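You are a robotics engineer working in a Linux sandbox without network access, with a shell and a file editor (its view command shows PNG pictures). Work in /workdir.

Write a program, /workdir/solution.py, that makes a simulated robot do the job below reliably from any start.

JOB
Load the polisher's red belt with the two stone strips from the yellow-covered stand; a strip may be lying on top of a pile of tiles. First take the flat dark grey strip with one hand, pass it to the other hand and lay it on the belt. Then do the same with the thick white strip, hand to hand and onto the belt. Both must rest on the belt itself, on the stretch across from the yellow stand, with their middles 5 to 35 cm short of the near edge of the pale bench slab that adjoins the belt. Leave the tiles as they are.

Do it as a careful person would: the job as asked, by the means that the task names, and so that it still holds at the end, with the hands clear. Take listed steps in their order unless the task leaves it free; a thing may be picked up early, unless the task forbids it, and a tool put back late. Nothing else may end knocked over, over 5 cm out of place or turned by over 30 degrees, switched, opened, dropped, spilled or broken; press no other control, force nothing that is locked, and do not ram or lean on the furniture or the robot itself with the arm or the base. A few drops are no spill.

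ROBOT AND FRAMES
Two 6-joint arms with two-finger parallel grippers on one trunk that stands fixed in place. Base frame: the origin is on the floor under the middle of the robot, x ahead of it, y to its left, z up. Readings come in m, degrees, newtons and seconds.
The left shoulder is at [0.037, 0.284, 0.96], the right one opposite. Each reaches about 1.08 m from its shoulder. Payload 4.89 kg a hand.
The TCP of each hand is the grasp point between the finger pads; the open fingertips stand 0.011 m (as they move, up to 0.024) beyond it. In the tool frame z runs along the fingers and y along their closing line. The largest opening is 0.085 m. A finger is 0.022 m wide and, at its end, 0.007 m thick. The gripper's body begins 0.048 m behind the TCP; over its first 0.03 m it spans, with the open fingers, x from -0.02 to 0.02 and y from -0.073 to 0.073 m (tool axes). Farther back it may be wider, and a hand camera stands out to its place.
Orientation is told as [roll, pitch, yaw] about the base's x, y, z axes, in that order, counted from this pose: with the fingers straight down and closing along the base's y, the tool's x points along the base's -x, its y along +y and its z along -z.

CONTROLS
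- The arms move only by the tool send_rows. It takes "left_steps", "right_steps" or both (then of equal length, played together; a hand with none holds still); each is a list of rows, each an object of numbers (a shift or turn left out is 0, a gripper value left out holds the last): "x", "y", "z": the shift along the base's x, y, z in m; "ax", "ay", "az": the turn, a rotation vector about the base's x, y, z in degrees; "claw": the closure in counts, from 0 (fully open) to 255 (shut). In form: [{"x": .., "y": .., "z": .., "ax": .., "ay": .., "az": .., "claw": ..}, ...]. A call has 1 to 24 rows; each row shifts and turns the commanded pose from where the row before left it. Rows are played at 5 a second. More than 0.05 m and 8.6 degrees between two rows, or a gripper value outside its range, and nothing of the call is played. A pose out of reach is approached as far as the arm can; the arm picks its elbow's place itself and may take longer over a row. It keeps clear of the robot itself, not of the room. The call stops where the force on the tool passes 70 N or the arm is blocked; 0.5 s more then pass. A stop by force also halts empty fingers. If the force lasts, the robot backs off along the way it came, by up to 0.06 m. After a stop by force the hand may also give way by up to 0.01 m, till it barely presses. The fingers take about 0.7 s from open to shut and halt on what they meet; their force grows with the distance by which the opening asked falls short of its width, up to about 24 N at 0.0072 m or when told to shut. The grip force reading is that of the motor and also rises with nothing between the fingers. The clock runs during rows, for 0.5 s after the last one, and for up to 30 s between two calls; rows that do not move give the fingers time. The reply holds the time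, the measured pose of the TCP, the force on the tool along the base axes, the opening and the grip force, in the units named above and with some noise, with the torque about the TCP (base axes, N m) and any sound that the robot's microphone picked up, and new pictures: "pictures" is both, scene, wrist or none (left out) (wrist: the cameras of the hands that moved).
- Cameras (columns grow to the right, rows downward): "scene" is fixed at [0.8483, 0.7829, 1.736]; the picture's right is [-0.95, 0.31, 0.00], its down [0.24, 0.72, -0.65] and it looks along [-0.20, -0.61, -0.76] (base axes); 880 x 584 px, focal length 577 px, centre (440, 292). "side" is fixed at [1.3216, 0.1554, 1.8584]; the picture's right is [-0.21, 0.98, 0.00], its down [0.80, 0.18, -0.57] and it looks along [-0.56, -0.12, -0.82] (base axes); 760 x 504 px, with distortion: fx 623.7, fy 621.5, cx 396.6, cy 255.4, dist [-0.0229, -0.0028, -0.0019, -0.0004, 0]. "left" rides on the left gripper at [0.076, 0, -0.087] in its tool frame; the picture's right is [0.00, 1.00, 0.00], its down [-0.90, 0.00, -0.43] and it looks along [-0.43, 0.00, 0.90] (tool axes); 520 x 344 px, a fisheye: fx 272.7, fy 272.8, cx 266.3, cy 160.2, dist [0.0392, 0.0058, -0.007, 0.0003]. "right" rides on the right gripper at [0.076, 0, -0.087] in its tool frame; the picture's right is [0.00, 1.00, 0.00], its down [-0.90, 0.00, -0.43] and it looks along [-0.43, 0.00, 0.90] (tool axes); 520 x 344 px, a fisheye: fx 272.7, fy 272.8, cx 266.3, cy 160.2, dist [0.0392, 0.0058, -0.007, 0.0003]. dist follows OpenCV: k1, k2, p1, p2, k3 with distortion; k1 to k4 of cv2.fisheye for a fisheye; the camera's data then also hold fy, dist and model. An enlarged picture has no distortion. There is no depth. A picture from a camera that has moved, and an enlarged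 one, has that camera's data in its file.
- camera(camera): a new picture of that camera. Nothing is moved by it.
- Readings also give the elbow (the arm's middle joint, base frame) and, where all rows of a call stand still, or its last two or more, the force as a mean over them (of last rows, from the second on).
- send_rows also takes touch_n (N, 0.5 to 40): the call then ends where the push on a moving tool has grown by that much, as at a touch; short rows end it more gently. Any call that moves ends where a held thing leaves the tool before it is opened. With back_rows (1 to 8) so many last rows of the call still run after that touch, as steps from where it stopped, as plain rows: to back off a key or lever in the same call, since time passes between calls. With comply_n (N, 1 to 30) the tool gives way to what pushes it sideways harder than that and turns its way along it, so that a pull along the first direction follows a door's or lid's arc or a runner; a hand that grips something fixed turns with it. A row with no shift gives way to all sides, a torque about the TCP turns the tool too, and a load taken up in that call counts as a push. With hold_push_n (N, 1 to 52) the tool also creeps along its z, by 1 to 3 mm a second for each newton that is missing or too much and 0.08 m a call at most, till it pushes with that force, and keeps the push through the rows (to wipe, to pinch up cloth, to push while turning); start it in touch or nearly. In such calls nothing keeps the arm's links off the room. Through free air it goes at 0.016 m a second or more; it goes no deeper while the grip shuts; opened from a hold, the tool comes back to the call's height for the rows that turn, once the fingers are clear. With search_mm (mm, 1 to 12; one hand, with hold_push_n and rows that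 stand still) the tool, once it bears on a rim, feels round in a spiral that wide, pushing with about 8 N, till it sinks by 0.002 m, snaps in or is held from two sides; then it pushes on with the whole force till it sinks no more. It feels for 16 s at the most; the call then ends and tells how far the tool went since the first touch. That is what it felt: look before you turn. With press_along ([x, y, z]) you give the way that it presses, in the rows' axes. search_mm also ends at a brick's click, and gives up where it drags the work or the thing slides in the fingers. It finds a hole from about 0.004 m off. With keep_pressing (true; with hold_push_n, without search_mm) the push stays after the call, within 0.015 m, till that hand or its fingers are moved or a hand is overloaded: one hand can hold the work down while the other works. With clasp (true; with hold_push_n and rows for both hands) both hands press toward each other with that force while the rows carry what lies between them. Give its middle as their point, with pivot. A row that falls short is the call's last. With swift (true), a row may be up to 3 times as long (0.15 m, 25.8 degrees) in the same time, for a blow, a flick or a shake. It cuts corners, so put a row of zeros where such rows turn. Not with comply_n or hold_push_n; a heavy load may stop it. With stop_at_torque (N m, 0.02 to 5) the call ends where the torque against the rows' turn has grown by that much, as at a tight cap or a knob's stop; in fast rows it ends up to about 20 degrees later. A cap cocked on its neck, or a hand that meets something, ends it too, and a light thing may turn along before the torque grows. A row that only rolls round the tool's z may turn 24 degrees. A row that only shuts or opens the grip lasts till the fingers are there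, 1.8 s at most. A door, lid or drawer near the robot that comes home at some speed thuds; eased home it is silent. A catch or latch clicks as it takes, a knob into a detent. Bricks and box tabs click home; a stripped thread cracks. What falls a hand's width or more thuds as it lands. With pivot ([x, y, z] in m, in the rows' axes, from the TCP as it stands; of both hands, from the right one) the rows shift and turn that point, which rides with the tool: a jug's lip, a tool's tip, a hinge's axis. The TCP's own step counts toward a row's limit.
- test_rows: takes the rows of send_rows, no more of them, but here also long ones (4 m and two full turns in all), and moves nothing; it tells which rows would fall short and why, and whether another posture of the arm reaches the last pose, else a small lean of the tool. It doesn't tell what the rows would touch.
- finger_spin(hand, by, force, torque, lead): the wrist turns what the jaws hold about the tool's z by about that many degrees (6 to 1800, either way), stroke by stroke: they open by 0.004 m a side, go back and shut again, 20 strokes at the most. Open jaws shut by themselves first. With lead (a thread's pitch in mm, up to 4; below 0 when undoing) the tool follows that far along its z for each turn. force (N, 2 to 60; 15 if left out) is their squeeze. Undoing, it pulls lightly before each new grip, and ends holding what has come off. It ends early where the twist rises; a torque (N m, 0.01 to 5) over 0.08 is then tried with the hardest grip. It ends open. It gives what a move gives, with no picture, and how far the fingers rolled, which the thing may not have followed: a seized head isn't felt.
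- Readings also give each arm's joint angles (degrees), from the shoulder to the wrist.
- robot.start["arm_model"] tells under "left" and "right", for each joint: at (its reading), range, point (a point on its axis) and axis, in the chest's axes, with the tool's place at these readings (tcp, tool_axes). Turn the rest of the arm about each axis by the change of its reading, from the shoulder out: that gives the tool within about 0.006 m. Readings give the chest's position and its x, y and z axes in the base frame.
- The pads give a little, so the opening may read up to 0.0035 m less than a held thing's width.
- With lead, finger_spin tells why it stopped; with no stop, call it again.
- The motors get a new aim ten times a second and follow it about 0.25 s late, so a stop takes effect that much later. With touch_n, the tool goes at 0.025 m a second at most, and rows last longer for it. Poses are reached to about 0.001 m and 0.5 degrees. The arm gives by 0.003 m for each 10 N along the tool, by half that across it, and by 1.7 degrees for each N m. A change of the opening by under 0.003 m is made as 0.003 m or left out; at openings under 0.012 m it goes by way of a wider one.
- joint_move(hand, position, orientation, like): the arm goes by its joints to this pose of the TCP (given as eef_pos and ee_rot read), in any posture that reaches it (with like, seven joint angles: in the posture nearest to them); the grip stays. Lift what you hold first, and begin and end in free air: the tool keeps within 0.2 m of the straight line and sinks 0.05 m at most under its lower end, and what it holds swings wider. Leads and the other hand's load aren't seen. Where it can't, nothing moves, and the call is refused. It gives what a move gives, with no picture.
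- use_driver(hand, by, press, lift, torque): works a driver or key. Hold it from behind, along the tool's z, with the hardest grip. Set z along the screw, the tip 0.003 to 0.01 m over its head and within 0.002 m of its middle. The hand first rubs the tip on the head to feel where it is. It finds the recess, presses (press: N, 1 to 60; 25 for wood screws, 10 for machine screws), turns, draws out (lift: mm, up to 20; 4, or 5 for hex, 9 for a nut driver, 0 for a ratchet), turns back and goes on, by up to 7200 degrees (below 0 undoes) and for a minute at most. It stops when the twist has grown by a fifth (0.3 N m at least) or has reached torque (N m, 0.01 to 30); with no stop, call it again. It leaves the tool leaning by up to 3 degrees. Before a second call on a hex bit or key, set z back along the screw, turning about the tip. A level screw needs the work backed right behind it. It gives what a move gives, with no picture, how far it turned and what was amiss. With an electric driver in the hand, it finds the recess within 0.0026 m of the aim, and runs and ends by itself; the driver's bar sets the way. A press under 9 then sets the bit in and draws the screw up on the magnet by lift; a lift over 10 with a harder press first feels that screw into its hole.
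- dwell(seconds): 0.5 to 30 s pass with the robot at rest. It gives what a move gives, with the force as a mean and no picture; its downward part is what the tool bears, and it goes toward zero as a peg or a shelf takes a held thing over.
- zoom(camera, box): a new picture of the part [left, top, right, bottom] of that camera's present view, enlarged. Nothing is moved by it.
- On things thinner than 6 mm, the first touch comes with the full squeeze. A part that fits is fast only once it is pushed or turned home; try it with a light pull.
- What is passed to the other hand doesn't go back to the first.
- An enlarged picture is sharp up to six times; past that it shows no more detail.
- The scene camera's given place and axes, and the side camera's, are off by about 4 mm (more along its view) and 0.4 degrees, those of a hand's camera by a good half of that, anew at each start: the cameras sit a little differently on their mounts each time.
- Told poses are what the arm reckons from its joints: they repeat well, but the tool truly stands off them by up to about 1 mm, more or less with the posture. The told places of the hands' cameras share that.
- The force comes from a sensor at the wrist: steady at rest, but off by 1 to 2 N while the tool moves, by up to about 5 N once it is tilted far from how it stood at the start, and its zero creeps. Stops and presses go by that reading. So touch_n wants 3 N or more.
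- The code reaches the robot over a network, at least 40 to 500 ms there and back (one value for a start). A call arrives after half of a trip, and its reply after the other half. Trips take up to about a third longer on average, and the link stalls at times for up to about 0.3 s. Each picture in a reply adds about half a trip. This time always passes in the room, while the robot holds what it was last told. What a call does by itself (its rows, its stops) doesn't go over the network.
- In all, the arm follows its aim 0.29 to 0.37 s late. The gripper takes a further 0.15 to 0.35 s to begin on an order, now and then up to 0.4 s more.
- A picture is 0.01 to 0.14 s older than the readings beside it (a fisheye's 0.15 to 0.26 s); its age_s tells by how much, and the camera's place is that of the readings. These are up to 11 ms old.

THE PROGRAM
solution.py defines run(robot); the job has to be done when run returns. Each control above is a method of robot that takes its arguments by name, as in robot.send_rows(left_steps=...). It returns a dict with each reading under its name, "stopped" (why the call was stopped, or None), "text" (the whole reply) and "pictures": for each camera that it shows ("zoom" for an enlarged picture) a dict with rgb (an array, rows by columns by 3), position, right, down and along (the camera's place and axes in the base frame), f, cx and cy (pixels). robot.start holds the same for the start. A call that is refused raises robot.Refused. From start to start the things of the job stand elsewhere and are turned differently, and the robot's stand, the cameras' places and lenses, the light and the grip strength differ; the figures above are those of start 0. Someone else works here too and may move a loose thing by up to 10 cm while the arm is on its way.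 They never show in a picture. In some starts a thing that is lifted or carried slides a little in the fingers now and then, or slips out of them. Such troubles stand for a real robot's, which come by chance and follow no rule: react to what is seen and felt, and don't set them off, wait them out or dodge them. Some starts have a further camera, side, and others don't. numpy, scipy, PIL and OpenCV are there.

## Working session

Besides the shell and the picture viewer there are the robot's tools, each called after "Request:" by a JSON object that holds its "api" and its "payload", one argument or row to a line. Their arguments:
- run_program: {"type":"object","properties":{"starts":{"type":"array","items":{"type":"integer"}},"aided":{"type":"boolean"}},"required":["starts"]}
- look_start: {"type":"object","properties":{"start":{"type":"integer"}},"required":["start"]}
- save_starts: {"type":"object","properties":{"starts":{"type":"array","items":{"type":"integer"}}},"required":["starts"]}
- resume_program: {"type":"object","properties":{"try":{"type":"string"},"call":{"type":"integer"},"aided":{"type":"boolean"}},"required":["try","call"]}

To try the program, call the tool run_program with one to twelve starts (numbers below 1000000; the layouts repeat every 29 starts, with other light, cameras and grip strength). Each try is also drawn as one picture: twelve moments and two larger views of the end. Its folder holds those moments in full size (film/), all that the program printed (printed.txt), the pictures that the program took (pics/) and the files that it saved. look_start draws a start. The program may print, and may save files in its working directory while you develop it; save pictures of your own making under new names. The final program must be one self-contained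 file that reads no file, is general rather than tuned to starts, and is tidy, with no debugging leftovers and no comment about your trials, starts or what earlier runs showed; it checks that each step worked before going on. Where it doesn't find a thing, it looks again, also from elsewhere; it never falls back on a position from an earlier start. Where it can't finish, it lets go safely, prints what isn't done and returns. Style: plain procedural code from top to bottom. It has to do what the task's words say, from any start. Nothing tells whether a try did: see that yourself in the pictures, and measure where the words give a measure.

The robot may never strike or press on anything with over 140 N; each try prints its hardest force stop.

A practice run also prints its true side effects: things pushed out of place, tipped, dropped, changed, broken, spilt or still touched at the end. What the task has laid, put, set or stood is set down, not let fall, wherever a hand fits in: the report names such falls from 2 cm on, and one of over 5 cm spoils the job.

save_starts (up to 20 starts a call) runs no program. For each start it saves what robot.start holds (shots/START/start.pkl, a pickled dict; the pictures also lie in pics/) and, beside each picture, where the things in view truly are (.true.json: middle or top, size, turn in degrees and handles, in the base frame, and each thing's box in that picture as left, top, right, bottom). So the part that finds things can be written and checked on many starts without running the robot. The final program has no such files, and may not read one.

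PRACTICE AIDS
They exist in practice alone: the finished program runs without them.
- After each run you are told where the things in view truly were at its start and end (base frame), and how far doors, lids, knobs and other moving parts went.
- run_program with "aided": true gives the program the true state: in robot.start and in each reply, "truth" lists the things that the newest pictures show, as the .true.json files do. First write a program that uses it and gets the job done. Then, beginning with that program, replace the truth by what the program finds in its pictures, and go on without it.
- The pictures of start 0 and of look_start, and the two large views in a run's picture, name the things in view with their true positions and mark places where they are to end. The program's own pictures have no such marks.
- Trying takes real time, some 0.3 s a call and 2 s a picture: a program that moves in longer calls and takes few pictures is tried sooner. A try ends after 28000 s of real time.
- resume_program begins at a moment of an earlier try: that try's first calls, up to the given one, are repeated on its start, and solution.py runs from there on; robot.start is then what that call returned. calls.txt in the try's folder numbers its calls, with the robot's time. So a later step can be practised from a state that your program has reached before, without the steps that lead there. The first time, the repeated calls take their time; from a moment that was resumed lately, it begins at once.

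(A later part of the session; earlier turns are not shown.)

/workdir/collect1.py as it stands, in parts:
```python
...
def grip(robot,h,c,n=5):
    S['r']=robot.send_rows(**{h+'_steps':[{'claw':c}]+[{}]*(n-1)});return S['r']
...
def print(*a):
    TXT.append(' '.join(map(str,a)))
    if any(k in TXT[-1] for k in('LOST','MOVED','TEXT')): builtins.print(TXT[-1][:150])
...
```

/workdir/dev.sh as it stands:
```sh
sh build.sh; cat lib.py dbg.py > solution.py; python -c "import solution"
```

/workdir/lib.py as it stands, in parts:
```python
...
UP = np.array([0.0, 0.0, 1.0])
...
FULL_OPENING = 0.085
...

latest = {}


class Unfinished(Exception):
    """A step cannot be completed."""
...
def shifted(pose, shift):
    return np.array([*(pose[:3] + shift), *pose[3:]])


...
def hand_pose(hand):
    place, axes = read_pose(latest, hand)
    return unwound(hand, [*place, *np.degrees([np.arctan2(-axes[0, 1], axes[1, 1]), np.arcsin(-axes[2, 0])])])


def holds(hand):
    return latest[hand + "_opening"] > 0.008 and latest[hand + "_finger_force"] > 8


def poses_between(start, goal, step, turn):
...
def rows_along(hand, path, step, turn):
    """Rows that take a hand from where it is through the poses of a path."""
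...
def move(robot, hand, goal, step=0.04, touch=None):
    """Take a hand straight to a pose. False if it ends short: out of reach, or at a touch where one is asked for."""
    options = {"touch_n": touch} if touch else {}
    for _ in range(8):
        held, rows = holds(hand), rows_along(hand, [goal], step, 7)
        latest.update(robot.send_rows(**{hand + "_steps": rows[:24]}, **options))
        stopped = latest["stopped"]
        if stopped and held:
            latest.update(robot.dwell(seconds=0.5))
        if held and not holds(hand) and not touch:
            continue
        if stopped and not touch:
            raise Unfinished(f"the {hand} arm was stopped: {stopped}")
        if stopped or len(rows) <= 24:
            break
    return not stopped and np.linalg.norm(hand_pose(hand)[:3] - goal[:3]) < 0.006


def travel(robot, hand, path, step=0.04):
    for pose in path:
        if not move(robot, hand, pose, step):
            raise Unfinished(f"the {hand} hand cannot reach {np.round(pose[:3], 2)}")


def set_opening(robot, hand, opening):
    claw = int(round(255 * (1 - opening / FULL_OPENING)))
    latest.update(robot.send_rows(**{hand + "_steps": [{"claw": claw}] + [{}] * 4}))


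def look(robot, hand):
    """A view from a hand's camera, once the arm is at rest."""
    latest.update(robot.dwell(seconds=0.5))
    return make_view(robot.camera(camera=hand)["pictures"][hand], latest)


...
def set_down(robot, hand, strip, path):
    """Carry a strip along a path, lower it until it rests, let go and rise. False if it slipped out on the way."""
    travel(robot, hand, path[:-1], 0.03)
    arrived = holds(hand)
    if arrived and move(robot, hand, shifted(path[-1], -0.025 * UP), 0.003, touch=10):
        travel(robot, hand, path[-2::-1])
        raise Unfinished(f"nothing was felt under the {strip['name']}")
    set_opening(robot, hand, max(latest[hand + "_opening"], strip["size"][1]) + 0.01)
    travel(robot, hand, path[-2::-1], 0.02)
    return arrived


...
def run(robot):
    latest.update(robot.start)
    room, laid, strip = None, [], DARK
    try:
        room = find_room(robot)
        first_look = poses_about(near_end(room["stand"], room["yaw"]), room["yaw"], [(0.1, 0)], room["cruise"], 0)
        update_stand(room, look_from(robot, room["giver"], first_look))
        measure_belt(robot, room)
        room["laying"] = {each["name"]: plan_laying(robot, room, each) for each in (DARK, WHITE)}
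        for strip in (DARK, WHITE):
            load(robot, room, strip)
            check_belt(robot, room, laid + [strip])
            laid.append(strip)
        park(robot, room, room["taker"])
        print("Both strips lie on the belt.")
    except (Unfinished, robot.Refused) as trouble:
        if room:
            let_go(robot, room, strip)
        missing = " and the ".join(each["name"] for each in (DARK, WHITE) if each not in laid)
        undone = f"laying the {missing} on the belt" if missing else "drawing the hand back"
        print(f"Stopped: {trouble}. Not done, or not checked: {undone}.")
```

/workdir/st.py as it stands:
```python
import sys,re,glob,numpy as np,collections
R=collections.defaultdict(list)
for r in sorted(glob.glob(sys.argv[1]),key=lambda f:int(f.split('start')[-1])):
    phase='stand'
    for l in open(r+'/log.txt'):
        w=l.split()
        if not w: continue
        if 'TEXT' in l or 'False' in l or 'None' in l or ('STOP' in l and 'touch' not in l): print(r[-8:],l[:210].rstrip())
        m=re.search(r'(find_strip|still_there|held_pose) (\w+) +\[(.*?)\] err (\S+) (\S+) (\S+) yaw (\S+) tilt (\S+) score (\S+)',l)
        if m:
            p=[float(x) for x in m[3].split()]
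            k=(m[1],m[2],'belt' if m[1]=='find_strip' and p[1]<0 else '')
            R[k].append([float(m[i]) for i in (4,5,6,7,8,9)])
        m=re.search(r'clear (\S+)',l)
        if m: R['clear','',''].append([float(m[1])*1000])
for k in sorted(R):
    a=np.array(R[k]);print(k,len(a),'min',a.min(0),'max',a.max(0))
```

Request:
{"api": "run_program", "payload": {
  "starts": [1001,1002,1003,1004,1005,1006,1007,1008,1009,1010,1011,1012]
}}

```text
start 1001: the program ran to its end; ended at 244 s after 130 calls; force stops 0; side effects: none; picture: runs/014_start1001/film.png
truly, at the start (base frame, m): broken stone strip middle [0.739, 0.333, 0.806], turned -86.0 degrees; start of the belt top [0.85, -0.456, 0.83], turned -90.0 degrees; stone strip middle [0.919, 0.365, 0.984], turned 0.0 degrees; raw tile middle [0.918, 0.371, 0.964], turned -85.0 degrees; raw tile middle [0.927, 0.37, 0.954], turned -87.0 degrees; raw tile middle [0.923, 0.372, 0.944], turned -88.0 degrees; raw tile middle [0.921, 0.373, 0.934], turned -87.0 degrees; raw tile middle [0.918, 0.373, 0.924], turned -88.0 degrees; raw tile middle [0.927, 0.371, 0.914], turned -88.0 degrees; raw tile middle [0.924, 0.369, 0.904], turned -88.0 degrees; raw tile middle [0.919, 0.369, 0.894], turned -89.0 degrees; raw tile middle [0.918, 0.368, 0.884], turned -87.0 degrees
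truly, at the end (base frame, m): broken stone strip middle [0.872, -0.492, 0.836], turned 0.0 degrees; start of the belt top [0.85, -0.456, 0.83], turned -90.0 degrees; stone strip middle [0.871, -0.442, 0.845], turned -180.0 degrees
truly, parts that move: far guide roller turns from 0 (shut) to 360 (open) degrees: 0 at the start, 0 to 0 on the way, 0 at the end; near guide roller turns from 0 (shut) to 360 (open) degrees: 0 at the start, 0 to 0 on the way, 0 at the end
Both strips lie on the belt.

start 1002: the program ran to its end; ended at 265 s after 135 calls; force stops 0; side effects: none; picture: runs/014_start1002/film.png
truly, at the start (base frame, m): broken stone strip middle [0.192, 0.713, 0.806], turned -37.0 degrees; start of the belt top [0.853, 0.208, 0.83], turned -45.0 degrees; stone strip middle [0.321, 0.837, 0.984], turned 45.0 degrees; raw tile middle [0.316, 0.841, 0.964], turned -40.0 degrees; raw tile middle [0.323, 0.846, 0.954], turned -42.0 degrees; raw tile middle [0.319, 0.845, 0.944], turned -43.0 degrees; raw tile middle [0.316, 0.844, 0.934], turned -42.0 degrees; raw tile middle [0.314, 0.842, 0.924], turned -43.0 degrees; raw tile middle [0.322, 0.848, 0.914], turned -43.0 degrees; raw tile middle [0.322, 0.844, 0.904], turned -42.0 degrees; raw tile middle [0.319, 0.84, 0.894], turned -44.0 degrees; raw tile middle [0.318, 0.839, 0.884], turned -42.0 degrees; raw tile middle [0.324, 0.846, 0.874], turned -41.0 degrees; raw tile middle [0.32, 0.844, 0.864], turned -40.0 degrees; raw tile middle [0.318, 0.843, 0.854], turned -41.0 degrees; raw tile middle [0.316, 0.839, 0.845], turned -41.0 degrees
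truly, at the end (base frame, m): broken stone strip middle [0.853, 0.156, 0.836], turned 45.0 degrees; start of the belt top [0.853, 0.208, 0.83], turned -45.0 degrees; stone strip middle [0.817, 0.191, 0.845], turned -135.0 degrees
truly, parts that move: far guide roller turns from 0 (shut) to 360 (open) degrees: 0 at the start, 0 to 0 on the way, 0 at the end; tail drum turns from 0 (shut) to 360 (open) degrees: 0 at the start, 0 to 0 on the way, 0 at the end; near guide roller turns from 0 (shut) to 360 (open) degrees: 0 at the start, 0 to 0 on the way, 0 at the end
Both strips lie on the belt.

start 1003: the program ran to its end; ended at 231 s after 130 calls; force stops 0; side effects: none; picture: runs/014_start1003/film.png
truly, at the start (base frame, m): broken stone strip middle [0.732, 0.47, 0.806], turned -84.0 degrees; start of the belt top [0.85, -0.356, 0.83], turned -90.0 degrees; stone strip middle [0.919, 0.465, 0.984], turned 0.0 degrees; raw tile middle [0.918, 0.472, 0.964], turned -85.0 degrees; raw tile middle [0.927, 0.47, 0.954], turned -87.0 degrees; raw tile middle [0.923, 0.472, 0.944], turned -88.0 degrees; raw tile middle [0.921, 0.474, 0.934], turned -87.0 degrees; raw tile middle [0.918, 0.474, 0.924], turned -88.0 degrees; raw tile middle [0.927, 0.472, 0.914], turned -88.0 degrees; raw tile middle [0.924, 0.469, 0.904], turned -87.0 degrees; raw tile middle [0.919, 0.469, 0.894], turned -89.0 degrees; raw tile middle [0.918, 0.468, 0.884], turned -87.0 degrees
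truly, at the end (base frame, m): broken stone strip middle [0.877, -0.39, 0.836], turned 0.0 degrees; start of the belt top [0.85, -0.356, 0.83], turned -90.0 degrees; stone strip middle [0.878, -0.34, 0.845], turned 180.0 degrees
truly, parts that move: far guide roller turns from 0 (shut) to 360 (open) degrees: 0 at the start, 0 to 0 on the way, 0 at the end; near guide roller turns from 0 (shut) to 360 (open) degrees: 0 at the start, 0 to 0 on the way, 0 at the end
Both strips lie on the belt.

start 1004: the program ran to its end; ended at 249 s after 130 calls; force stops 0; side effects: none; picture: runs/014_start1004/film.png
truly, at the start (base frame, m): broken stone strip middle [0.667, 0.356, 0.806], turned -100.0 degrees; start of the belt top [0.8, -0.456, 0.83], turned -90.0 degrees; stone strip middle [0.869, 0.365, 0.984], turned 0.0 degrees
truly, at the end (base frame, m): broken stone strip middle [0.828, -0.493, 0.836], turned 0.0 degrees; start of the belt top [0.8, -0.456, 0.83], turned -90.0 degrees; stone strip middle [0.828, -0.444, 0.845], turned 180.0 degrees
truly, parts that move: far guide roller turns from 0 (shut) to 360 (open) degrees: 0 at the start, 0 to 0 on the way, 0 at the end; near guide roller turns from 0 (shut) to 360 (open) degrees: 0 at the start, 0 to 0 on the way, 0 at the end
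Both strips lie on the belt.

start 1005: the program ran to its end; ended at 238 s after 130 calls; force stops 0; side effects: none; picture: runs/014_start1005/film.png
truly, at the start (base frame, m): broken stone strip middle [0.698, 0.402, 0.806], turned -89.0 degrees; start of the belt top [0.8, -0.406, 0.83], turned -90.0 degrees; stone strip middle [0.869, 0.415, 0.984], turned 0.0 degrees
truly, at the end (base frame, m): broken stone strip middle [0.829, -0.44, 0.836], turned 0.0 degrees; start of the belt top [0.8, -0.406, 0.83], turned -90.0 degrees; stone strip middle [0.828, -0.391, 0.845], turned 180.0 degrees
truly, parts that move: far guide roller turns from 0 (shut) to 360 (open) degrees: 0 at the start, 0 to 0 on the way, 0 at the end; near guide roller turns from 0 (shut) to 360 (open) degrees: 0 at the start, 0 to 0 on the way, 0 at the end
Both strips lie on the belt.

start 1006: the program ran to its end; ended at 250 s after 129 calls; force stops 0; side effects: none; picture: runs/014_start1006/film.png
truly, at the start (base frame, m): broken stone strip middle [0.721, 0.421, 0.806], turned -76.0 degrees; start of the belt top [0.85, -0.406, 0.83], turned -90.0 degrees; stone strip middle [0.919, 0.415, 0.984], turned 0.0 degrees
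truly, at the end (base frame, m): broken stone strip middle [0.869, -0.438, 0.836], turned 179.0 degrees; start of the belt top [0.85, -0.406, 0.83], turned -90.0 degrees; stone strip middle [0.868, -0.389, 0.845], turned 179.0 degrees
truly, parts that move: far guide roller turns from 0 (shut) to 360 (open) degrees: 0 at the start, 0 to 0 on the way, 0 at the end; near guide roller turns from 0 (shut) to 360 (open) degrees: 0 at the start, 0 to 0 on the way, 0 at the end
Both strips lie on the belt.

start 1007: the program ran to its end; ended at 259 s after 130 calls; force stops 0; side effects: none; picture: runs/014_start1007/film.png
truly, at the start (base frame, m): broken stone strip middle [0.676, 0.395, 0.806], turned 101.0 degrees; start of the belt top [0.8, -0.406, 0.83], turned -90.0 degrees; stone strip middle [0.869, 0.415, 0.984], turned 0.0 degrees
truly, at the end (base frame, m): broken stone strip middle [0.827, -0.446, 0.836], turned 180.0 degrees; start of the belt top [0.8, -0.406, 0.83], turned -90.0 degrees; stone strip middle [0.825, -0.396, 0.845], turned -180.0 degrees
truly, parts that move: far guide roller turns from 0 (shut) to 360 (open) degrees: 0 at the start, 0 to 0 on the way, 0 at the end; near guide roller turns from 0 (shut) to 360 (open) degrees: 0 at the start, 0 to 0 on the way, 0 at the end
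Both strips lie on the belt.

start 1008: the program ran to its end; ended at 75 s after 41 calls; force stops 0; side effects: none; picture: runs/014_start1008/film.png
truly, at the start (base frame, m): broken stone strip middle [0.681, 0.391, 0.806], turned 102.0 degrees; start of the belt top [0.8, -0.406, 0.83], turned -90.0 degrees; stone strip middle [0.869, 0.415, 0.984], turned 0.0 degrees; raw tile middle [0.868, 0.422, 0.964], turned -85.0 degrees; raw tile middle [0.877, 0.42, 0.954], turned -87.0 degrees; raw tile middle [0.873, 0.422, 0.944], turned -88.0 degrees; raw tile middle [0.871, 0.424, 0.934], turned -87.0 degrees; raw tile middle [0.868, 0.424, 0.924], turned -88.0 degrees; raw tile middle [0.877, 0.422, 0.914], turned -88.0 degrees; raw tile middle [0.874, 0.419, 0.904], turned -87.0 degrees; raw tile middle [0.869, 0.419, 0.894], turned -89.0 degrees; raw tile middle [0.868, 0.418, 0.884], turned -87.0 degrees; raw tile middle [0.877, 0.419, 0.874], turned -86.0 degrees; raw tile middle [0.873, 0.421, 0.864], turned -85.0 degrees; raw tile middle [0.871, 0.421, 0.854], turned -86.0 degrees; raw tile middle [0.867, 0.419, 0.845], turned -86.0 degrees
truly, at the end (base frame, m): broken stone strip middle [0.688, 0.391, 0.806], turned 102.0 degrees; start of the belt top [0.8, -0.406, 0.83], turned -90.0 degrees; stone strip middle [0.869, 0.415, 0.984], turned 0.0 degrees; raw tile middle [0.867, 0.419, 0.845], turned -86.0 degrees; raw tile middle [0.867, 0.416, 0.805], turned -87.0 degrees; raw tile middle [0.871, 0.421, 0.854], turned -86.0 degrees; raw tile middle [0.868, 0.418, 0.884], turned -87.0 degrees; raw tile middle [0.872, 0.416, 0.815], turned -86.0 degrees; raw tile middle [0.874, 0.415, 0.825], turned -87.0 degrees; raw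 tile middle [0.873, 0.421, 0.864], turned -85.0 degrees; raw tile middle [0.869, 0.419, 0.894], turned -89.0 degrees; raw tile middle [0.878, 0.417, 0.835], turned -87.0 degrees; raw tile middle [0.877, 0.419, 0.874], turned -86.0 degrees; raw tile middle [0.874, 0.419, 0.904], turned -87.0 degrees; raw tile middle [0.868, 0.424, 0.924], turned -88.0 degrees; raw tile middle [0.877, 0.422, 0.914], turned -88.0 degrees
Stopped: the left arm was stopped: stopped in row 1 (left hand): the held thing left the tool; the commanded pose is now the measured one. Not done, or not checked: laying the dark grey strip and the white strip on the belt.

start 1009: the program ran to its end; ended at 234 s after 130 calls; force stops 0; side effects: none; picture: runs/014_start1009/film.png
truly, at the start (base frame, m): broken stone strip middle [0.693, 0.42, 0.806], turned -83.0 degrees; start of the belt top [0.8, -0.406, 0.83], turned -90.0 degrees; stone strip middle [0.869, 0.415, 0.984], turned 0.0 degrees; raw tile middle [0.868, 0.422, 0.964], turned -85.0 degrees; raw tile middle [0.877, 0.42, 0.954], turned -87.0 degrees; raw tile middle [0.873, 0.422, 0.944], turned -88.0 degrees; raw tile middle [0.871, 0.424, 0.934], turned -87.0 degrees; raw tile middle [0.868, 0.424, 0.924], turned -88.0 degrees; raw tile middle [0.877, 0.422, 0.914], turned -88.0 degrees
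truly, at the end (base frame, m): broken stone strip middle [0.831, -0.44, 0.836], turned 0.0 degrees; start of the belt top [0.8, -0.406, 0.83], turned -90.0 degrees; stone strip middle [0.832, -0.389, 0.845], turned -180.0 degrees
truly, parts that move: far guide roller turns from 0 (shut) to 360 (open) degrees: 0 at the start, 0 to 0 on the way, 0 at the end; near guide roller turns from 0 (shut) to 360 (open) degrees: 0 at the start, 0 to 0 on the way, 0 at the end
Both strips lie on the belt.

start 1010: the program ran to its end; ended at 234 s after 130 calls; force stops 0; side effects: none; picture: runs/014_start1010/film.png
truly, at the start (base frame, m): broken stone strip middle [0.707, 0.397, 0.806], turned -86.0 degrees; start of the belt top [0.8, -0.406, 0.83], turned -90.0 degrees; stone strip middle [0.869, 0.415, 0.984], turned 0.0 degrees; raw tile middle [0.868, 0.421, 0.964], turned -85.0 degrees; raw tile middle [0.877, 0.42, 0.954], turned -87.0 degrees; raw tile middle [0.873, 0.422, 0.944], turned -88.0 degrees; raw tile middle [0.871, 0.423, 0.934], turned -87.0 degrees; raw tile middle [0.868, 0.423, 0.924], turned -88.0 degrees; raw tile middle [0.877, 0.421, 0.914], turned -88.0 degrees; raw tile middle [0.874, 0.419, 0.904], turned -88.0 degrees; raw tile middle [0.869, 0.419, 0.894], turned -89.0 degrees; raw tile middle [0.868, 0.418, 0.884], turned -87.0 degrees
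truly, at the end (base frame, m): broken stone strip middle [0.813, -0.439, 0.836], turned 0.0 degrees; start of the belt top [0.8, -0.406, 0.83], turned -90.0 degrees; stone strip middle [0.816, -0.39, 0.845], turned 180.0 degrees
truly, parts that move: far guide roller turns from 0 (shut) to 360 (open) degrees: 0 at the start, 0 to 0 on the way, 0 at the end; near guide roller turns from 0 (shut) to 360 (open) degrees: 0 at the start, 0 to 0 on the way, 0 at the end
Both strips lie on the belt.

start 1011: the program ran to its end; ended at 278 s after 129 calls; force stops 0; side effects: none; picture: runs/014_start1011/film.png
truly, at the start (base frame, m): broken stone strip middle [0.674, 0.435, 0.806], turned 77.0 degrees; start of the belt top [0.8, -0.406, 0.83], turned -90.0 degrees; stone strip middle [0.869, 0.415, 0.984], turned 0.0 degrees
truly, at the end (base frame, m): broken stone strip middle [0.827, -0.443, 0.836], turned 180.0 degrees; start of the belt top [0.8, -0.406, 0.83], turned -90.0 degrees; stone strip middle [0.826, -0.392, 0.845], turned 180.0 degrees
truly, parts that move: far guide roller turns from 0 (shut) to 360 (open) degrees: 0 at the start, 0 to 0 on the way, 0 at the end; near guide roller turns from 0 (shut) to 360 (open) degrees: 0 at the start, 0 to 0 on the way, 0 at the end
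Both strips lie on the belt.

start 1012: the program ran to its end; ended at 296 s after 156 calls; force stops 0; side effects: none; picture: runs/014_start1012/film.png
truly, at the start (base frame, m): broken stone strip middle [0.688, 0.428, 0.806], turned 92.0 degrees; start of the belt top [0.8, -0.406, 0.83], turned -90.0 degrees; stone strip middle [0.869, 0.415, 0.984], turned 0.0 degrees
truly, at the end (base frame, m): broken stone strip middle [0.824, -0.435, 0.836], turned 180.0 degrees; start of the belt top [0.8, -0.406, 0.83], turned -90.0 degrees; stone strip middle [0.82, -0.386, 0.845], turned -180.0 degrees
truly, parts that move: far guide roller turns from 0 (shut) to 360 (open) degrees: 0 at the start, 0 to 0 on the way, 0 at the end; near guide roller turns from 0 (shut) to 360 (open) degrees: 0 at the start, 0 to 0 on the way, 0 at the end
Both strips lie on the belt.
```

```bash
cd /workdir; ls runs/014_start1008 runs/014_start1008/film; tail -8 runs/014_start1008/calls.txt | cut -c1-400
```

```text
runs/014_start1008:
calls.txt
film
film.png
pics
printed.txt
solution.py

runs/014_start1008/film:
00_0s.png
01_7s.png
02_13s.png
03_18s.png
04_25s.png
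05_30s.png
06_46s.png
07_56s.png
08_61s.png
09_69s.png
10_74s.png
11_75s.png
34 62.6 s dwell
35 62.8 s camera
36 63.9 s send_rows
37 69.3 s send_rows
38 70.3 s send_rows
39 72.7 s send_rows
40 73.8 s send_rows
41 74.5 s send_rows
```

View /workdir/runs/014_start1008/film.png

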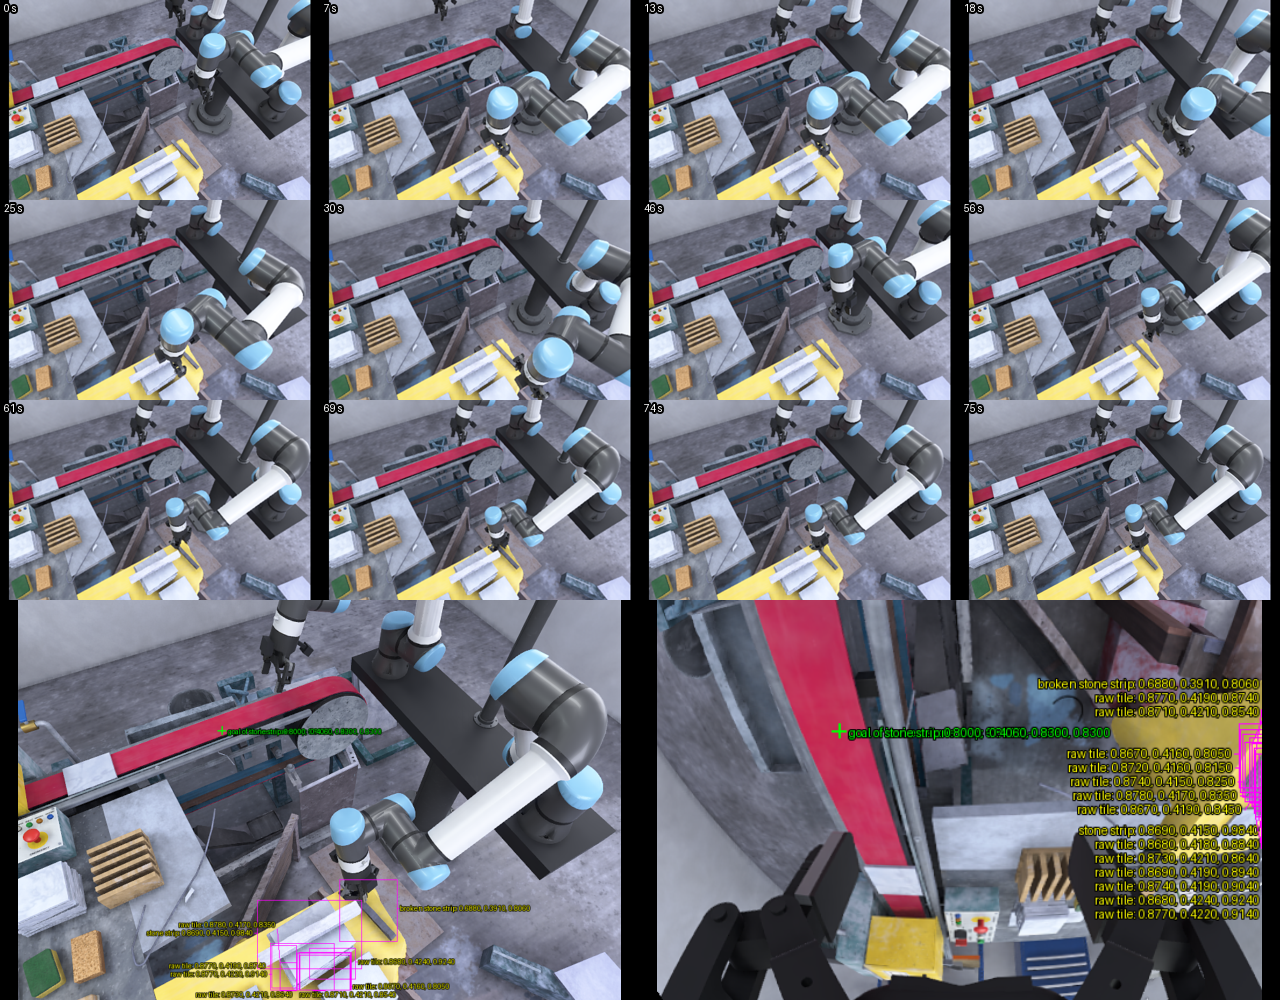

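```bash
cd /workdir; cp solution.py v/final_v1.py; cat > solution.py <<'E'
def run(robot):
    def show(tag, r):
        print(tag, r["t"], r["left_eef_pos"], r["left_opening"], r["left_finger_force"], r.get("stopped"))
    show("after 39", robot.start)
    show("lift 17 mm", robot.send_rows(left_steps=[{"z": 0.017}]))
    show("next", robot.send_rows(left_steps=[{"z": 0.02}] * 3))
    show("next", robot.send_rows(left_steps=[{"z": 0.02}] * 3))
E
```

```text
(no output)
```

Request:
{"api": "resume_program", "payload": {
  "try": "014_start1008",
  "call": 39
}}

```text
start 1008: the program ran to its end; ended at 76 s after 3 calls; force stops 0; side effects: none; picture: runs/015_start1008/film.png
truly, at the start (base frame, m): broken stone strip middle [0.681, 0.391, 0.806], turned 102.0 degrees; start of the belt top [0.8, -0.406, 0.83], turned -90.0 degrees; stone strip middle [0.869, 0.415, 0.984], turned 0.0 degrees; raw tile middle [0.868, 0.422, 0.964], turned -85.0 degrees; raw tile middle [0.877, 0.42, 0.954], turned -87.0 degrees; raw tile middle [0.873, 0.422, 0.944], turned -88.0 degrees; raw tile middle [0.871, 0.424, 0.934], turned -87.0 degrees; raw tile middle [0.868, 0.424, 0.924], turned -88.0 degrees; raw tile middle [0.877, 0.422, 0.914], turned -88.0 degrees; raw tile middle [0.874, 0.419, 0.904], turned -87.0 degrees; raw tile middle [0.869, 0.419, 0.894], turned -89.0 degrees; raw tile middle [0.868, 0.418, 0.884], turned -87.0 degrees; raw tile middle [0.877, 0.419, 0.874], turned -86.0 degrees; raw tile middle [0.873, 0.421, 0.864], turned -85.0 degrees; raw tile middle [0.871, 0.421, 0.854], turned -86.0 degrees; raw tile middle [0.867, 0.419, 0.845], turned -86.0 degrees
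truly, at the end (base frame, m): broken stone strip middle [0.683, 0.39, 0.806], turned 101.0 degrees; start of the belt top [0.8, -0.406, 0.83], turned -90.0 degrees; stone strip middle [0.869, 0.415, 0.984], turned 0.0 degrees; raw tile middle [0.868, 0.418, 0.884], turned -87.0 degrees; raw tile middle [0.869, 0.419, 0.894], turned -89.0 degrees; raw tile middle [0.868, 0.424, 0.924], turned -88.0 degrees; raw tile middle [0.871, 0.424, 0.934], turned -87.0 degrees; raw tile middle [0.874, 0.419, 0.904], turned -87.0 degrees; raw tile middle [0.868, 0.422, 0.964], turned -85.0 degrees; raw tile middle [0.873, 0.422, 0.944], turned -88.0 degrees; raw tile middle [0.877, 0.422, 0.914], turned -88.0 degrees; raw tile middle [0.867, 0.419, 0.845], turned -86.0 degrees; raw tile middle [0.873, 0.421, 0.864], turned -85.0 degrees; raw tile middle [0.871, 0.421, 0.854], turned -86.0 degrees; raw tile middle [0.877, 0.419, 0.874], turned -86.0 degrees; raw tile middle [0.877, 0.42, 0.954], turned -87.0 degrees
after 39 72.7 [0.6884, 0.362, 0.8267] 0.02 34.3 None
lift 17 mm 73.8 [0.6884, 0.3621, 0.844] 0.0192 1.2 None
next 74.7 [0.6883, 0.3618, 0.8489] 0.0 27.2 stopped in row 1 (left hand): the held thing left the tool; the commanded pose is now the measured one
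next 76.1 [0.6886, 0.362, 0.9093] 0.0 26.9 None
```

```bash
cd /workdir; python - <<'E'
def sub(f,a,b):
    s=open(f).read(); assert s.count(a)==1,(f,a,s.count(a)); open(f,'w').write(s.replace(a,b))
f='src/d_move.py'
sub(f,'''def holds(hand):
    return latest[hand + "_opening"] > 0.008 and latest[hand + "_finger_force"] > 8
''','''def holds(hand):
    """Whether something keeps fingers apart that were told to shut."""
    return told_to_shut[hand] and latest[hand + "_opening"] > 0.008
''')
sub(f,'''        held, rows = holds(hand), rows_along(hand, [goal], step, 7)
        latest.update(robot.send_rows(**{hand + "_steps": rows[:24]}, **options))
        stopped = latest["stopped"]
        if stopped and held:
            latest.update(robot.dwell(seconds=0.5))
        if held and not holds(hand) and not touch:
            continue
        if stopped and not touch:
            raise Unfinished(f"the {hand} arm was stopped: {stopped}")
        if stopped or len(rows) <= 24:
            break
''','''        rows = rows_along(hand, [goal], step, 7)
        latest.update(robot.send_rows(**{hand + "_steps": rows[:24]}, **options))
        stopped = latest["stopped"]
        if stopped and "left the tool" in stopped:
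            # The emptied fingers shut, which tells the caller of the loss.
            latest.update(robot.dwell(seconds=1))
        elif stopped and not touch:
            raise Unfinished(f"the {hand} arm was {stopped}")
        if (stopped and touch) or (not stopped and len(rows) <= 24):
            break
''')
sub(f,'''def set_opening(robot, hand, opening):
    claw = int(round(255 * (1 - opening / FULL_OPENING)))
    latest.update(robot.send_rows(**{hand + "_steps": [{"claw": claw}] + [{}] * 4}))
''','''def set_opening(robot, hand, opening):
    """Bring the fingers to a width; at 0 they grip."""
    claw = int(round(255 * (1 - opening / FULL_OPENING)))
    told_to_shut[hand] = opening == 0
    for _ in range(3):
        latest.update(robot.send_rows(**{hand + "_steps": [{"claw": claw}] + [{}] * 4}))
        if not latest["stopped"] and latest[hand + "_opening"] > opening - 0.004:
            return
    raise Unfinished(f"the {hand} fingers do not move as told")
''')
sub('src/a_head.py','''latest = {}
''','''latest = {}            # the robot's newest readings
told_to_shut = {}      # for each hand, whether its last order was to grip
''')
f='src/f_job.py'
sub(f,'''    latest.update(robot.start)
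''','''    latest.update(robot.start)
    told_to_shut.update(left=False, right=False)
''')
sub(f,'''    arrived = holds(hand)
    if arrived and move(''','''    if holds(hand) and move(''')
sub(f,'''        raise Unfinished(f"nothing was felt under the {strip['name']}")
''','''        raise Unfinished(f"nothing was felt under the {strip['name']}")
    arrived = holds(hand)
''')
E
sh dev.sh; sed -n '/^def move/,/^def look(/p' lib.py
```

```text
def move(robot, hand, goal, step=0.04, touch=None):
    """Take a hand straight to a pose. False if it ends short: out of reach, or at a touch where one is asked for."""
    options = {"touch_n": touch} if touch else {}
    for _ in range(8):
        rows = rows_along(hand, [goal], step, 7)
        latest.update(robot.send_rows(**{hand + "_steps": rows[:24]}, **options))
        stopped = latest["stopped"]
        if stopped and "left the tool" in stopped:
            # The emptied fingers shut, which tells the caller of the loss.
            latest.update(robot.dwell(seconds=1))
        elif stopped and not touch:
            raise Unfinished(f"the {hand} arm was {stopped}")
        if (stopped and touch) or (not stopped and len(rows) <= 24):
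            break
    return not stopped and np.linalg.norm(hand_pose(hand)[:3] - goal[:3]) < 0.006


def travel(robot, hand, path, step=0.04):
    for pose in path:
        if not move(robot, hand, pose, step):
            raise Unfinished(f"the {hand} hand cannot reach {np.round(pose[:3], 2)}")


def set_opening(robot, hand, opening):
    """Bring the fingers to a width; at 0 they grip."""
    claw = int(round(255 * (1 - opening / FULL_OPENING)))
    told_to_shut[hand] = opening == 0
    for _ in range(3):
        latest.update(robot.send_rows(**{hand + "_steps": [{"claw": claw}] + [{}] * 4}))
        if not latest["stopped"] and latest[hand + "_opening"] > opening - 0.004:
            return
    raise Unfinished(f"the {hand} fingers do not move as told")


def look(robot, hand):
```

Request:
{"api": "run_program", "payload": {
  "starts": [1008,56,64,65,66,67,68,74,71,77,80,83],
  "aided": true
}}

```text
start 1008: the program ran to its end; ended at 241 s after 128 calls; force stops 0; side effects: none; picture: runs/016_start1008/film.png
truly, at the start (base frame, m): broken stone strip middle [0.681, 0.391, 0.806], turned 102.0 degrees; start of the belt top [0.8, -0.406, 0.83], turned -90.0 degrees; stone strip middle [0.869, 0.415, 0.984], turned 0.0 degrees; raw tile middle [0.868, 0.422, 0.964], turned -85.0 degrees; raw tile middle [0.877, 0.42, 0.954], turned -87.0 degrees; raw tile middle [0.873, 0.422, 0.944], turned -88.0 degrees; raw tile middle [0.871, 0.424, 0.934], turned -87.0 degrees; raw tile middle [0.868, 0.424, 0.924], turned -88.0 degrees; raw tile middle [0.877, 0.422, 0.914], turned -88.0 degrees; raw tile middle [0.874, 0.419, 0.904], turned -87.0 degrees; raw tile middle [0.869, 0.419, 0.894], turned -89.0 degrees; raw tile middle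 [0.868, 0.418, 0.884], turned -87.0 degrees; raw tile middle [0.877, 0.419, 0.874], turned -86.0 degrees; raw tile middle [0.873, 0.421, 0.864], turned -85.0 degrees; raw tile middle [0.871, 0.421, 0.854], turned -86.0 degrees; raw tile middle [0.867, 0.419, 0.845], turned -86.0 degrees
truly, at the end (base frame, m): broken stone strip middle [0.825, -0.442, 0.836], turned 180.0 degrees; start of the belt top [0.8, -0.406, 0.83], turned -90.0 degrees; stone strip middle [0.825, -0.393, 0.845], turned 180.0 degrees
truly, parts that move: far guide roller turns from 0 (shut) to 360 (open) degrees: 0 at the start, 0 to 0 on the way, 0 at the end; near guide roller turns from 0 (shut) to 360 (open) degrees: 0 at the start, 0 to 0 on the way, 0 at the end
Both strips lie on the belt.

start 56: the program ran to its end; ended at 243 s after 127 calls; force stops 0; side effects: none; picture: runs/016_start56/film.png
truly, at the start (base frame, m): broken stone strip middle [0.737, 0.394, 0.806], turned 73.0 degrees; start of the belt top [0.85, -0.406, 0.83], turned -90.0 degrees; stone strip middle [0.919, 0.415, 0.984], turned 0.0 degrees
truly, at the end (base frame, m): broken stone strip middle [0.873, -0.44, 0.836], turned 180.0 degrees; start of the belt top [0.85, -0.406, 0.83], turned -90.0 degrees; stone strip middle [0.875, -0.39, 0.845], turned -180.0 degrees
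truly, parts that move: far guide roller turns from 0 (shut) to 360 (open) degrees: 0 at the start, 0 to 0 on the way, 0 at the end; near guide roller turns from 0 (shut) to 360 (open) degrees: 0 at the start, 0 to 0 on the way, 0 at the end
Both strips lie on the belt.

start 64: the program ran to its end; ended at 258 s after 128 calls; force stops 0; side effects: none; picture: runs/016_start64/film.png
truly, at the start (base frame, m): broken stone strip middle [0.688, 0.448, 0.806], turned 87.0 degrees; start of the belt top [0.8, -0.406, 0.83], turned -90.0 degrees; stone strip middle [0.869, 0.415, 0.984], turned 0.0 degrees; raw tile middle [0.868, 0.421, 0.964], turned -85.0 degrees
truly, at the end (base frame, m): broken stone strip middle [0.824, -0.439, 0.836], turned -180.0 degrees; start of the belt top [0.8, -0.406, 0.83], turned -90.0 degrees; stone strip middle [0.818, -0.389, 0.845], turned 179.0 degrees
truly, parts that move: far guide roller turns from 0 (shut) to 360 (open) degrees: 0 at the start, 0 to 0 on the way, 0 at the end; near guide roller turns from 0 (shut) to 360 (open) degrees: 0 at the start, 0 to 0 on the way, 0 at the end
Both strips lie on the belt.

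start 65: the program ran to its end; ended at 227 s after 128 calls; force stops 0; side effects: none; picture: runs/016_start65/film.png
truly, at the start (base frame, m): broken stone strip middle [0.68, 0.344, 0.806], turned -83.0 degrees; start of the belt top [0.8, -0.456, 0.83], turned -90.0 degrees; stone strip middle [0.869, 0.365, 0.984], turned 0.0 degrees; raw tile middle [0.868, 0.371, 0.964], turned -85.0 degrees
truly, at the end (base frame, m): broken stone strip middle [0.824, -0.488, 0.836], turned 0.0 degrees; start of the belt top [0.8, -0.456, 0.83], turned -90.0 degrees; stone strip middle [0.821, -0.439, 0.845], turned -180.0 degrees
truly, parts that move: far guide roller turns from 0 (shut) to 360 (open) degrees: 0 at the start, 0 to 0 on the way, 0 at the end; near guide roller turns from 0 (shut) to 360 (open) degrees: 0 at the start, 0 to 0 on the way, 0 at the end
Both strips lie on the belt.

start 66: the program ran to its end; ended at 235 s after 127 calls; force stops 0; side effects: none; picture: runs/016_start66/film.png
truly, at the start (base frame, m): broken stone strip middle [0.686, 0.373, 0.806], turned -108.0 degrees; start of the belt top [0.8, -0.456, 0.83], turned -90.0 degrees; stone strip middle [0.869, 0.365, 0.984], turned 0.0 degrees; raw tile middle [0.868, 0.371, 0.964], turned -85.0 degrees; raw tile middle [0.877, 0.37, 0.954], turned -87.0 degrees; raw tile middle [0.873, 0.372, 0.944], turned -88.0 degrees; raw tile middle [0.871, 0.373, 0.934], turned -87.0 degrees; raw tile middle [0.868, 0.373, 0.924], turned -88.0 degrees; raw tile middle [0.877, 0.371, 0.914], turned -88.0 degrees; raw tile middle [0.874, 0.369, 0.904], turned -88.0 degrees
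truly, at the end (base frame, m): broken stone strip middle [0.821, -0.489, 0.836], turned 0.0 degrees; start of the belt top [0.8, -0.456, 0.83], turned -90.0 degrees; stone strip middle [0.823, -0.44, 0.845], turned 180.0 degrees
truly, parts that move: far guide roller turns from 0 (shut) to 360 (open) degrees: 0 at the start, 0 to 0 on the way, 0 at the end; near guide roller turns from 0 (shut) to 360 (open) degrees: 0 at the start, 0 to 0 on the way, 0 at the end
Both strips lie on the belt.

start 67: the program ran to its end; ended at 241 s after 128 calls; force stops 0; side effects: none; picture: runs/016_start67/film.png
truly, at the start (base frame, m): broken stone strip middle [0.755, 0.356, 0.806], turned -84.0 degrees; start of the belt top [0.85, -0.456, 0.83], turned -90.0 degrees; stone strip middle [0.919, 0.365, 0.984], turned 0.0 degrees; raw tile middle [0.918, 0.371, 0.964], turned -85.0 degrees
truly, at the end (base frame, m): broken stone strip middle [0.867, -0.493, 0.836], turned 0.0 degrees; start of the belt top [0.85, -0.456, 0.83], turned -90.0 degrees; stone strip middle [0.867, -0.442, 0.845], turned 180.0 degrees
truly, parts that move: far guide roller turns from 0 (shut) to 360 (open) degrees: 0 at the start, 0 to 0 on the way, 0 at the end; near guide roller turns from 0 (shut) to 360 (open) degrees: 0 at the start, 0 to 0 on the way, 0 at the end
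Both strips lie on the belt.

start 68: the program ran to its end; ended at 256 s after 128 calls; force stops 0; side effects: none; picture: runs/016_start68/film.png
truly, at the start (base frame, m): broken stone strip middle [0.712, 0.431, 0.806], turned 91.0 degrees; start of the belt top [0.85, -0.406, 0.83], turned -90.0 degrees; stone strip middle [0.919, 0.415, 0.984], turned 0.0 degrees
truly, at the end (base frame, m): broken stone strip middle [0.874, -0.44, 0.836], turned 180.0 degrees; start of the belt top [0.85, -0.406, 0.83], turned -90.0 degrees; stone strip middle [0.871, -0.39, 0.845], turned -180.0 degrees
truly, parts that move: far guide roller turns from 0 (shut) to 360 (open) degrees: 0 at the start, 0 to 0 on the way, 0 at the end; near guide roller turns from 0 (shut) to 360 (open) degrees: 0 at the start, 0 to 0 on the way, 0 at the end
Both strips lie on the belt.

start 74: the program ran to its end; ended at 255 s after 133 calls; force stops 0; side effects: none; picture: runs/016_start74/film.png
truly, at the start (base frame, m): broken stone strip middle [0.192, 0.713, 0.806], turned -37.0 degrees; start of the belt top [0.853, 0.208, 0.83], turned -45.0 degrees; stone strip middle [0.321, 0.837, 0.984], turned 45.0 degrees
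truly, at the end (base frame, m): broken stone strip middle [0.858, 0.162, 0.836], turned 45.0 degrees; start of the belt top [0.853, 0.208, 0.83], turned -45.0 degrees; stone strip middle [0.82, 0.196, 0.845], turned -135.0 degrees
truly, parts that move: far guide roller turns from 0 (shut) to 360 (open) degrees: 0 at the start, 0 to 0 on the way, 0 at the end; near guide roller turns from 0 (shut) to 360 (open) degrees: 0 at the start, 0 to 0 on the way, 0 at the end; tail drum turns from 0 (shut) to 360 (open) degrees: 0 at the start, 0 to 0 on the way, 0 at the end
Both strips lie on the belt.

start 71: the program ran to its end; ended at 239 s after 128 calls; force stops 0; side effects: none; picture: runs/016_start71/film.png
truly, at the start (base frame, m): broken stone strip middle [0.711, 0.472, 0.806], turned -93.0 degrees; start of the belt top [0.8, -0.406, 0.83], turned -90.0 degrees; stone strip middle [0.869, 0.415, 0.984], turned 0.0 degrees
truly, at the end (base frame, m): broken stone strip middle [0.833, -0.443, 0.836], turned 0.0 degrees; start of the belt top [0.8, -0.406, 0.83], turned -90.0 degrees; stone strip middle [0.83, -0.393, 0.845], turned 180.0 degrees
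truly, parts that move: far guide roller turns from 0 (shut) to 360 (open) degrees: 0 at the start, 0 to 0 on the way, 0 at the end; near guide roller turns from 0 (shut) to 360 (open) degrees: 0 at the start, 0 to 0 on the way, 0 at the end
Both strips lie on the belt.

start 77: the program ran to its end; ended at 293 s after 128 calls; force stops 0; side effects: none; picture: runs/016_start77/film.png
truly, at the start (base frame, m): broken stone strip middle [0.698, 0.402, 0.806], turned -89.0 degrees; start of the belt top [0.8, -0.406, 0.83], turned -90.0 degrees; stone strip middle [0.869, 0.415, 0.984], turned 0.0 degrees
truly, at the end (base frame, m): broken stone strip middle [0.82, -0.439, 0.836], turned 0.0 degrees; start of the belt top [0.8, -0.406, 0.83], turned -90.0 degrees; stone strip middle [0.819, -0.389, 0.845], turned 180.0 degrees
truly, parts that move: far guide roller turns from 0 (shut) to 360 (open) degrees: 0 at the start, 0 to 0 on the way, 0 at the end; near guide roller turns from 0 (shut) to 360 (open) degrees: 0 at the start, 0 to 0 on the way, 0 at the end
Both strips lie on the belt.

start 80: the program ran to its end; ended at 231 s after 128 calls; force stops 0; side effects: none; picture: runs/016_start80/film.png
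truly, at the start (base frame, m): broken stone strip middle [0.681, 0.391, 0.806], turned 102.0 degrees; start of the belt top [0.8, -0.406, 0.83], turned -90.0 degrees; stone strip middle [0.869, 0.415, 0.984], turned 0.0 degrees
truly, at the end (base frame, m): broken stone strip middle [0.81, -0.439, 0.836], turned -180.0 degrees; start of the belt top [0.8, -0.406, 0.83], turned -90.0 degrees; stone strip middle [0.808, -0.391, 0.845], turned 180.0 degrees
truly, parts that move: far guide roller turns from 0 (shut) to 360 (open) degrees: 0 at the start, 0 to 0 on the way, 0 at the end; near guide roller turns from 0 (shut) to 360 (open) degrees: 0 at the start, 0 to 0 on the way, 0 at the end
Both strips lie on the belt.

start 83: the program ran to its end; ended at 232 s after 127 calls; force stops 0; side effects: none; picture: runs/016_start83/film.png
truly, at the start (base frame, m): broken stone strip middle [0.674, 0.435, 0.806], turned 77.0 degrees; start of the belt top [0.8, -0.406, 0.83], turned -90.0 degrees; stone strip middle [0.869, 0.415, 0.984], turned 0.0 degrees; raw tile middle [0.868, 0.421, 0.964], turned -85.0 degrees; raw tile middle [0.877, 0.42, 0.954], turned -87.0 degrees; raw tile middle [0.873, 0.422, 0.944], turned -88.0 degrees; raw tile middle [0.871, 0.423, 0.934], turned -87.0 degrees; raw tile middle [0.868, 0.423, 0.924], turned -88.0 degrees; raw tile middle [0.877, 0.421, 0.914], turned -88.0 degrees; raw tile middle [0.874, 0.419, 0.904], turned -88.0 degrees; raw tile middle [0.869, 0.419, 0.894], turned -89.0 degrees; raw tile middle [0.868, 0.418, 0.884], turned -87.0 degrees; raw tile middle [0.877, 0.419, 0.874], turned -86.0 degrees; raw tile middle [0.873, 0.42, 0.864], turned -85.0 degrees; raw tile middle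 [0.871, 0.42, 0.854], turned -86.0 degrees; raw tile middle [0.867, 0.419, 0.845], turned -86.0 degrees
truly, at the end (base frame, m): broken stone strip middle [0.821, -0.442, 0.836], turned 180.0 degrees; start of the belt top [0.8, -0.406, 0.83], turned -90.0 degrees; stone strip middle [0.822, -0.392, 0.845], turned 180.0 degrees
truly, parts that move: far guide roller turns from 0 (shut) to 360 (open) degrees: 0 at the start, 0 to 0 on the way, 0 at the end; near guide roller turns from 0 (shut) to 360 (open) degrees: 0 at the start, 0 to 0 on the way, 0 at the end
Both strips lie on the belt.
```

```bash
cd /workdir; python st.py 'runs/016_*'; cat lib.py > solution.py; cat >> solution.py <<'E'

_run = run
class _P:
    def __init__(s, r): s._r = r; s.start = dict(r.start); s.Refused = r.Refused
    def __getattr__(s, n):
        def g(**k):
            r = getattr(s._r, n)(**k)
            if r.get("stopped") and "left the tool" in r["stopped"]: print("report:", r["t"], r["stopped"][:70])
            return r
        return g
def run(robot):
    robot = _P(robot)
    latest.update(robot.start); told_to_shut.update(left=True, right=False)
    lifted = shifted(hand_pose("left"), UP * 0.017)
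    travel(robot, "left", [lifted, shifted(lifted, 0.05 * UP), shifted(lifted, 0.29 * UP)], 0.02)
    print("after the lift, holds:", holds("left"), latest["left_eef_pos"])
    if not holds("left"):
        robot.start = dict(latest, pictures={c: robot.camera(camera=c)["pictures"][c] for c in ("scene", "left", "right")})
        _run(robot)
E
```

```text
('clear', '', '') 24 min [21.] max [25.]
('find_strip', 'dark', '') 14 min [-6.1  -1.5  -6.   -0.5   0.    0.61] max [2.6  2.8  2.   0.5  0.   0.78]
('find_strip', 'dark', 'belt') 22 min [-1.3  -2.9  -8.   -0.5   0.    0.76] max [7.2 1.3 2.  0.  0.  0.8]
('find_strip', 'white', '') 25 min [-3.9  -2.4  -6.   -0.5   0.    0.47] max [3.7  4.7  3.   0.   0.   0.81]
('find_strip', 'white', 'belt') 11 min [-6.   -2.2  -8.   -0.5   0.    0.81] max [2.3  2.2  2.   0.5  0.   0.85]
('held_pose', 'dark', '') 12 min [-4.   -1.   -3.   -1.    0.    0.59] max [5.2  1.   2.   0.   9.   0.69]
('held_pose', 'white', '') 12 min [-3.   -1.   -4.   -1.    0.    0.59] max [5.   1.   0.   0.   3.   0.64]
('still_there', 'dark', '') 12 min [-2.9  -4.1  -6.   -1.    0.    0.63] max [5.6  2.   2.   0.   0.   0.79]
('still_there', 'white', '') 12 min [-2.2  -3.5  -6.   -0.5   0.    0.64] max [4.2 2.7 3.  0.  0.  0.7]
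```

Request:
{"api": "resume_program", "payload": {
  "try": "014_start1008",
  "call": 39
}}

```text
start 1008: the program ran to its end; ended at 79 s after 3 calls; force stops 0; side effects: broken strip is still touched; picture: runs/017_start1008/film.png
truly, at the start (base frame, m): broken stone strip middle [0.681, 0.391, 0.806], turned 102.0 degrees; start of the belt top [0.8, -0.406, 0.83], turned -90.0 degrees; stone strip middle [0.869, 0.415, 0.984], turned 0.0 degrees; raw tile middle [0.868, 0.422, 0.964], turned -85.0 degrees; raw tile middle [0.877, 0.42, 0.954], turned -87.0 degrees; raw tile middle [0.873, 0.422, 0.944], turned -88.0 degrees; raw tile middle [0.871, 0.424, 0.934], turned -87.0 degrees; raw tile middle [0.868, 0.424, 0.924], turned -88.0 degrees; raw tile middle [0.877, 0.422, 0.914], turned -88.0 degrees; raw tile middle [0.874, 0.419, 0.904], turned -87.0 degrees; raw tile middle [0.869, 0.419, 0.894], turned -89.0 degrees; raw tile middle [0.868, 0.418, 0.884], turned -87.0 degrees; raw tile middle [0.877, 0.419, 0.874], turned -86.0 degrees; raw tile middle [0.873, 0.421, 0.864], turned -85.0 degrees; raw tile middle [0.871, 0.421, 0.854], turned -86.0 degrees; raw tile middle [0.867, 0.419, 0.845], turned -86.0 degrees
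truly, at the end (base frame, m): broken stone strip middle [0.682, 0.392, 1.111], turned 102.0 degrees; start of the belt top [0.8, -0.406, 0.83], turned -90.0 degrees; stone strip middle [0.869, 0.415, 0.984], turned 0.0 degrees; raw tile middle [0.868, 0.422, 0.964], turned -85.0 degrees; raw tile middle [0.877, 0.42, 0.954], turned -87.0 degrees; raw tile middle [0.873, 0.422, 0.944], turned -88.0 degrees; raw tile middle [0.871, 0.424, 0.934], turned -87.0 degrees; raw tile middle [0.868, 0.424, 0.924], turned -88.0 degrees; raw tile middle [0.877, 0.422, 0.914], turned -88.0 degrees; raw tile middle [0.874, 0.419, 0.904], turned -87.0 degrees; raw tile middle [0.869, 0.419, 0.894], turned -89.0 degrees; raw tile middle [0.868, 0.418, 0.884], turned -87.0 degrees; raw tile middle [0.877, 0.419, 0.874], turned -86.0 degrees; raw tile middle [0.873, 0.421, 0.864], turned -85.0 degrees; raw tile middle [0.871, 0.421, 0.854], turned -86.0 degrees; raw tile middle [0.867, 0.419, 0.845], turned -86.0 degrees
after the lift, holds: True [0.6882, 0.3624, 1.1349]
```

```bash
cd /workdir; python - <<'E'
s=open('solution.py').read()
s=s.replace('''            r = getattr(s._r, n)(**k)
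''','''            _N[0] += 1
            if _N[0] == 2: k = {"left_steps": k["left_steps"][:1]}
            r = getattr(s._r, n)(**k)
            if _N[0] == 1:
                s._r.send_rows(left_steps=[{"claw": 170}, {}, {}]); s._r.send_rows(left_steps=[{"z": 0.012}]); r = s._r.send_rows(left_steps=[{"claw": 255}])
            if _N[0] == 2: r["stopped"] = "stopped in row 1 (left hand): the held thing left the tool; the commanded pose is now the measured one"
''').replace('_run = run\n','_run = run\n_N = [0]\n')
open('solution.py','w').write(s)
E
```

```text
(no output)
```

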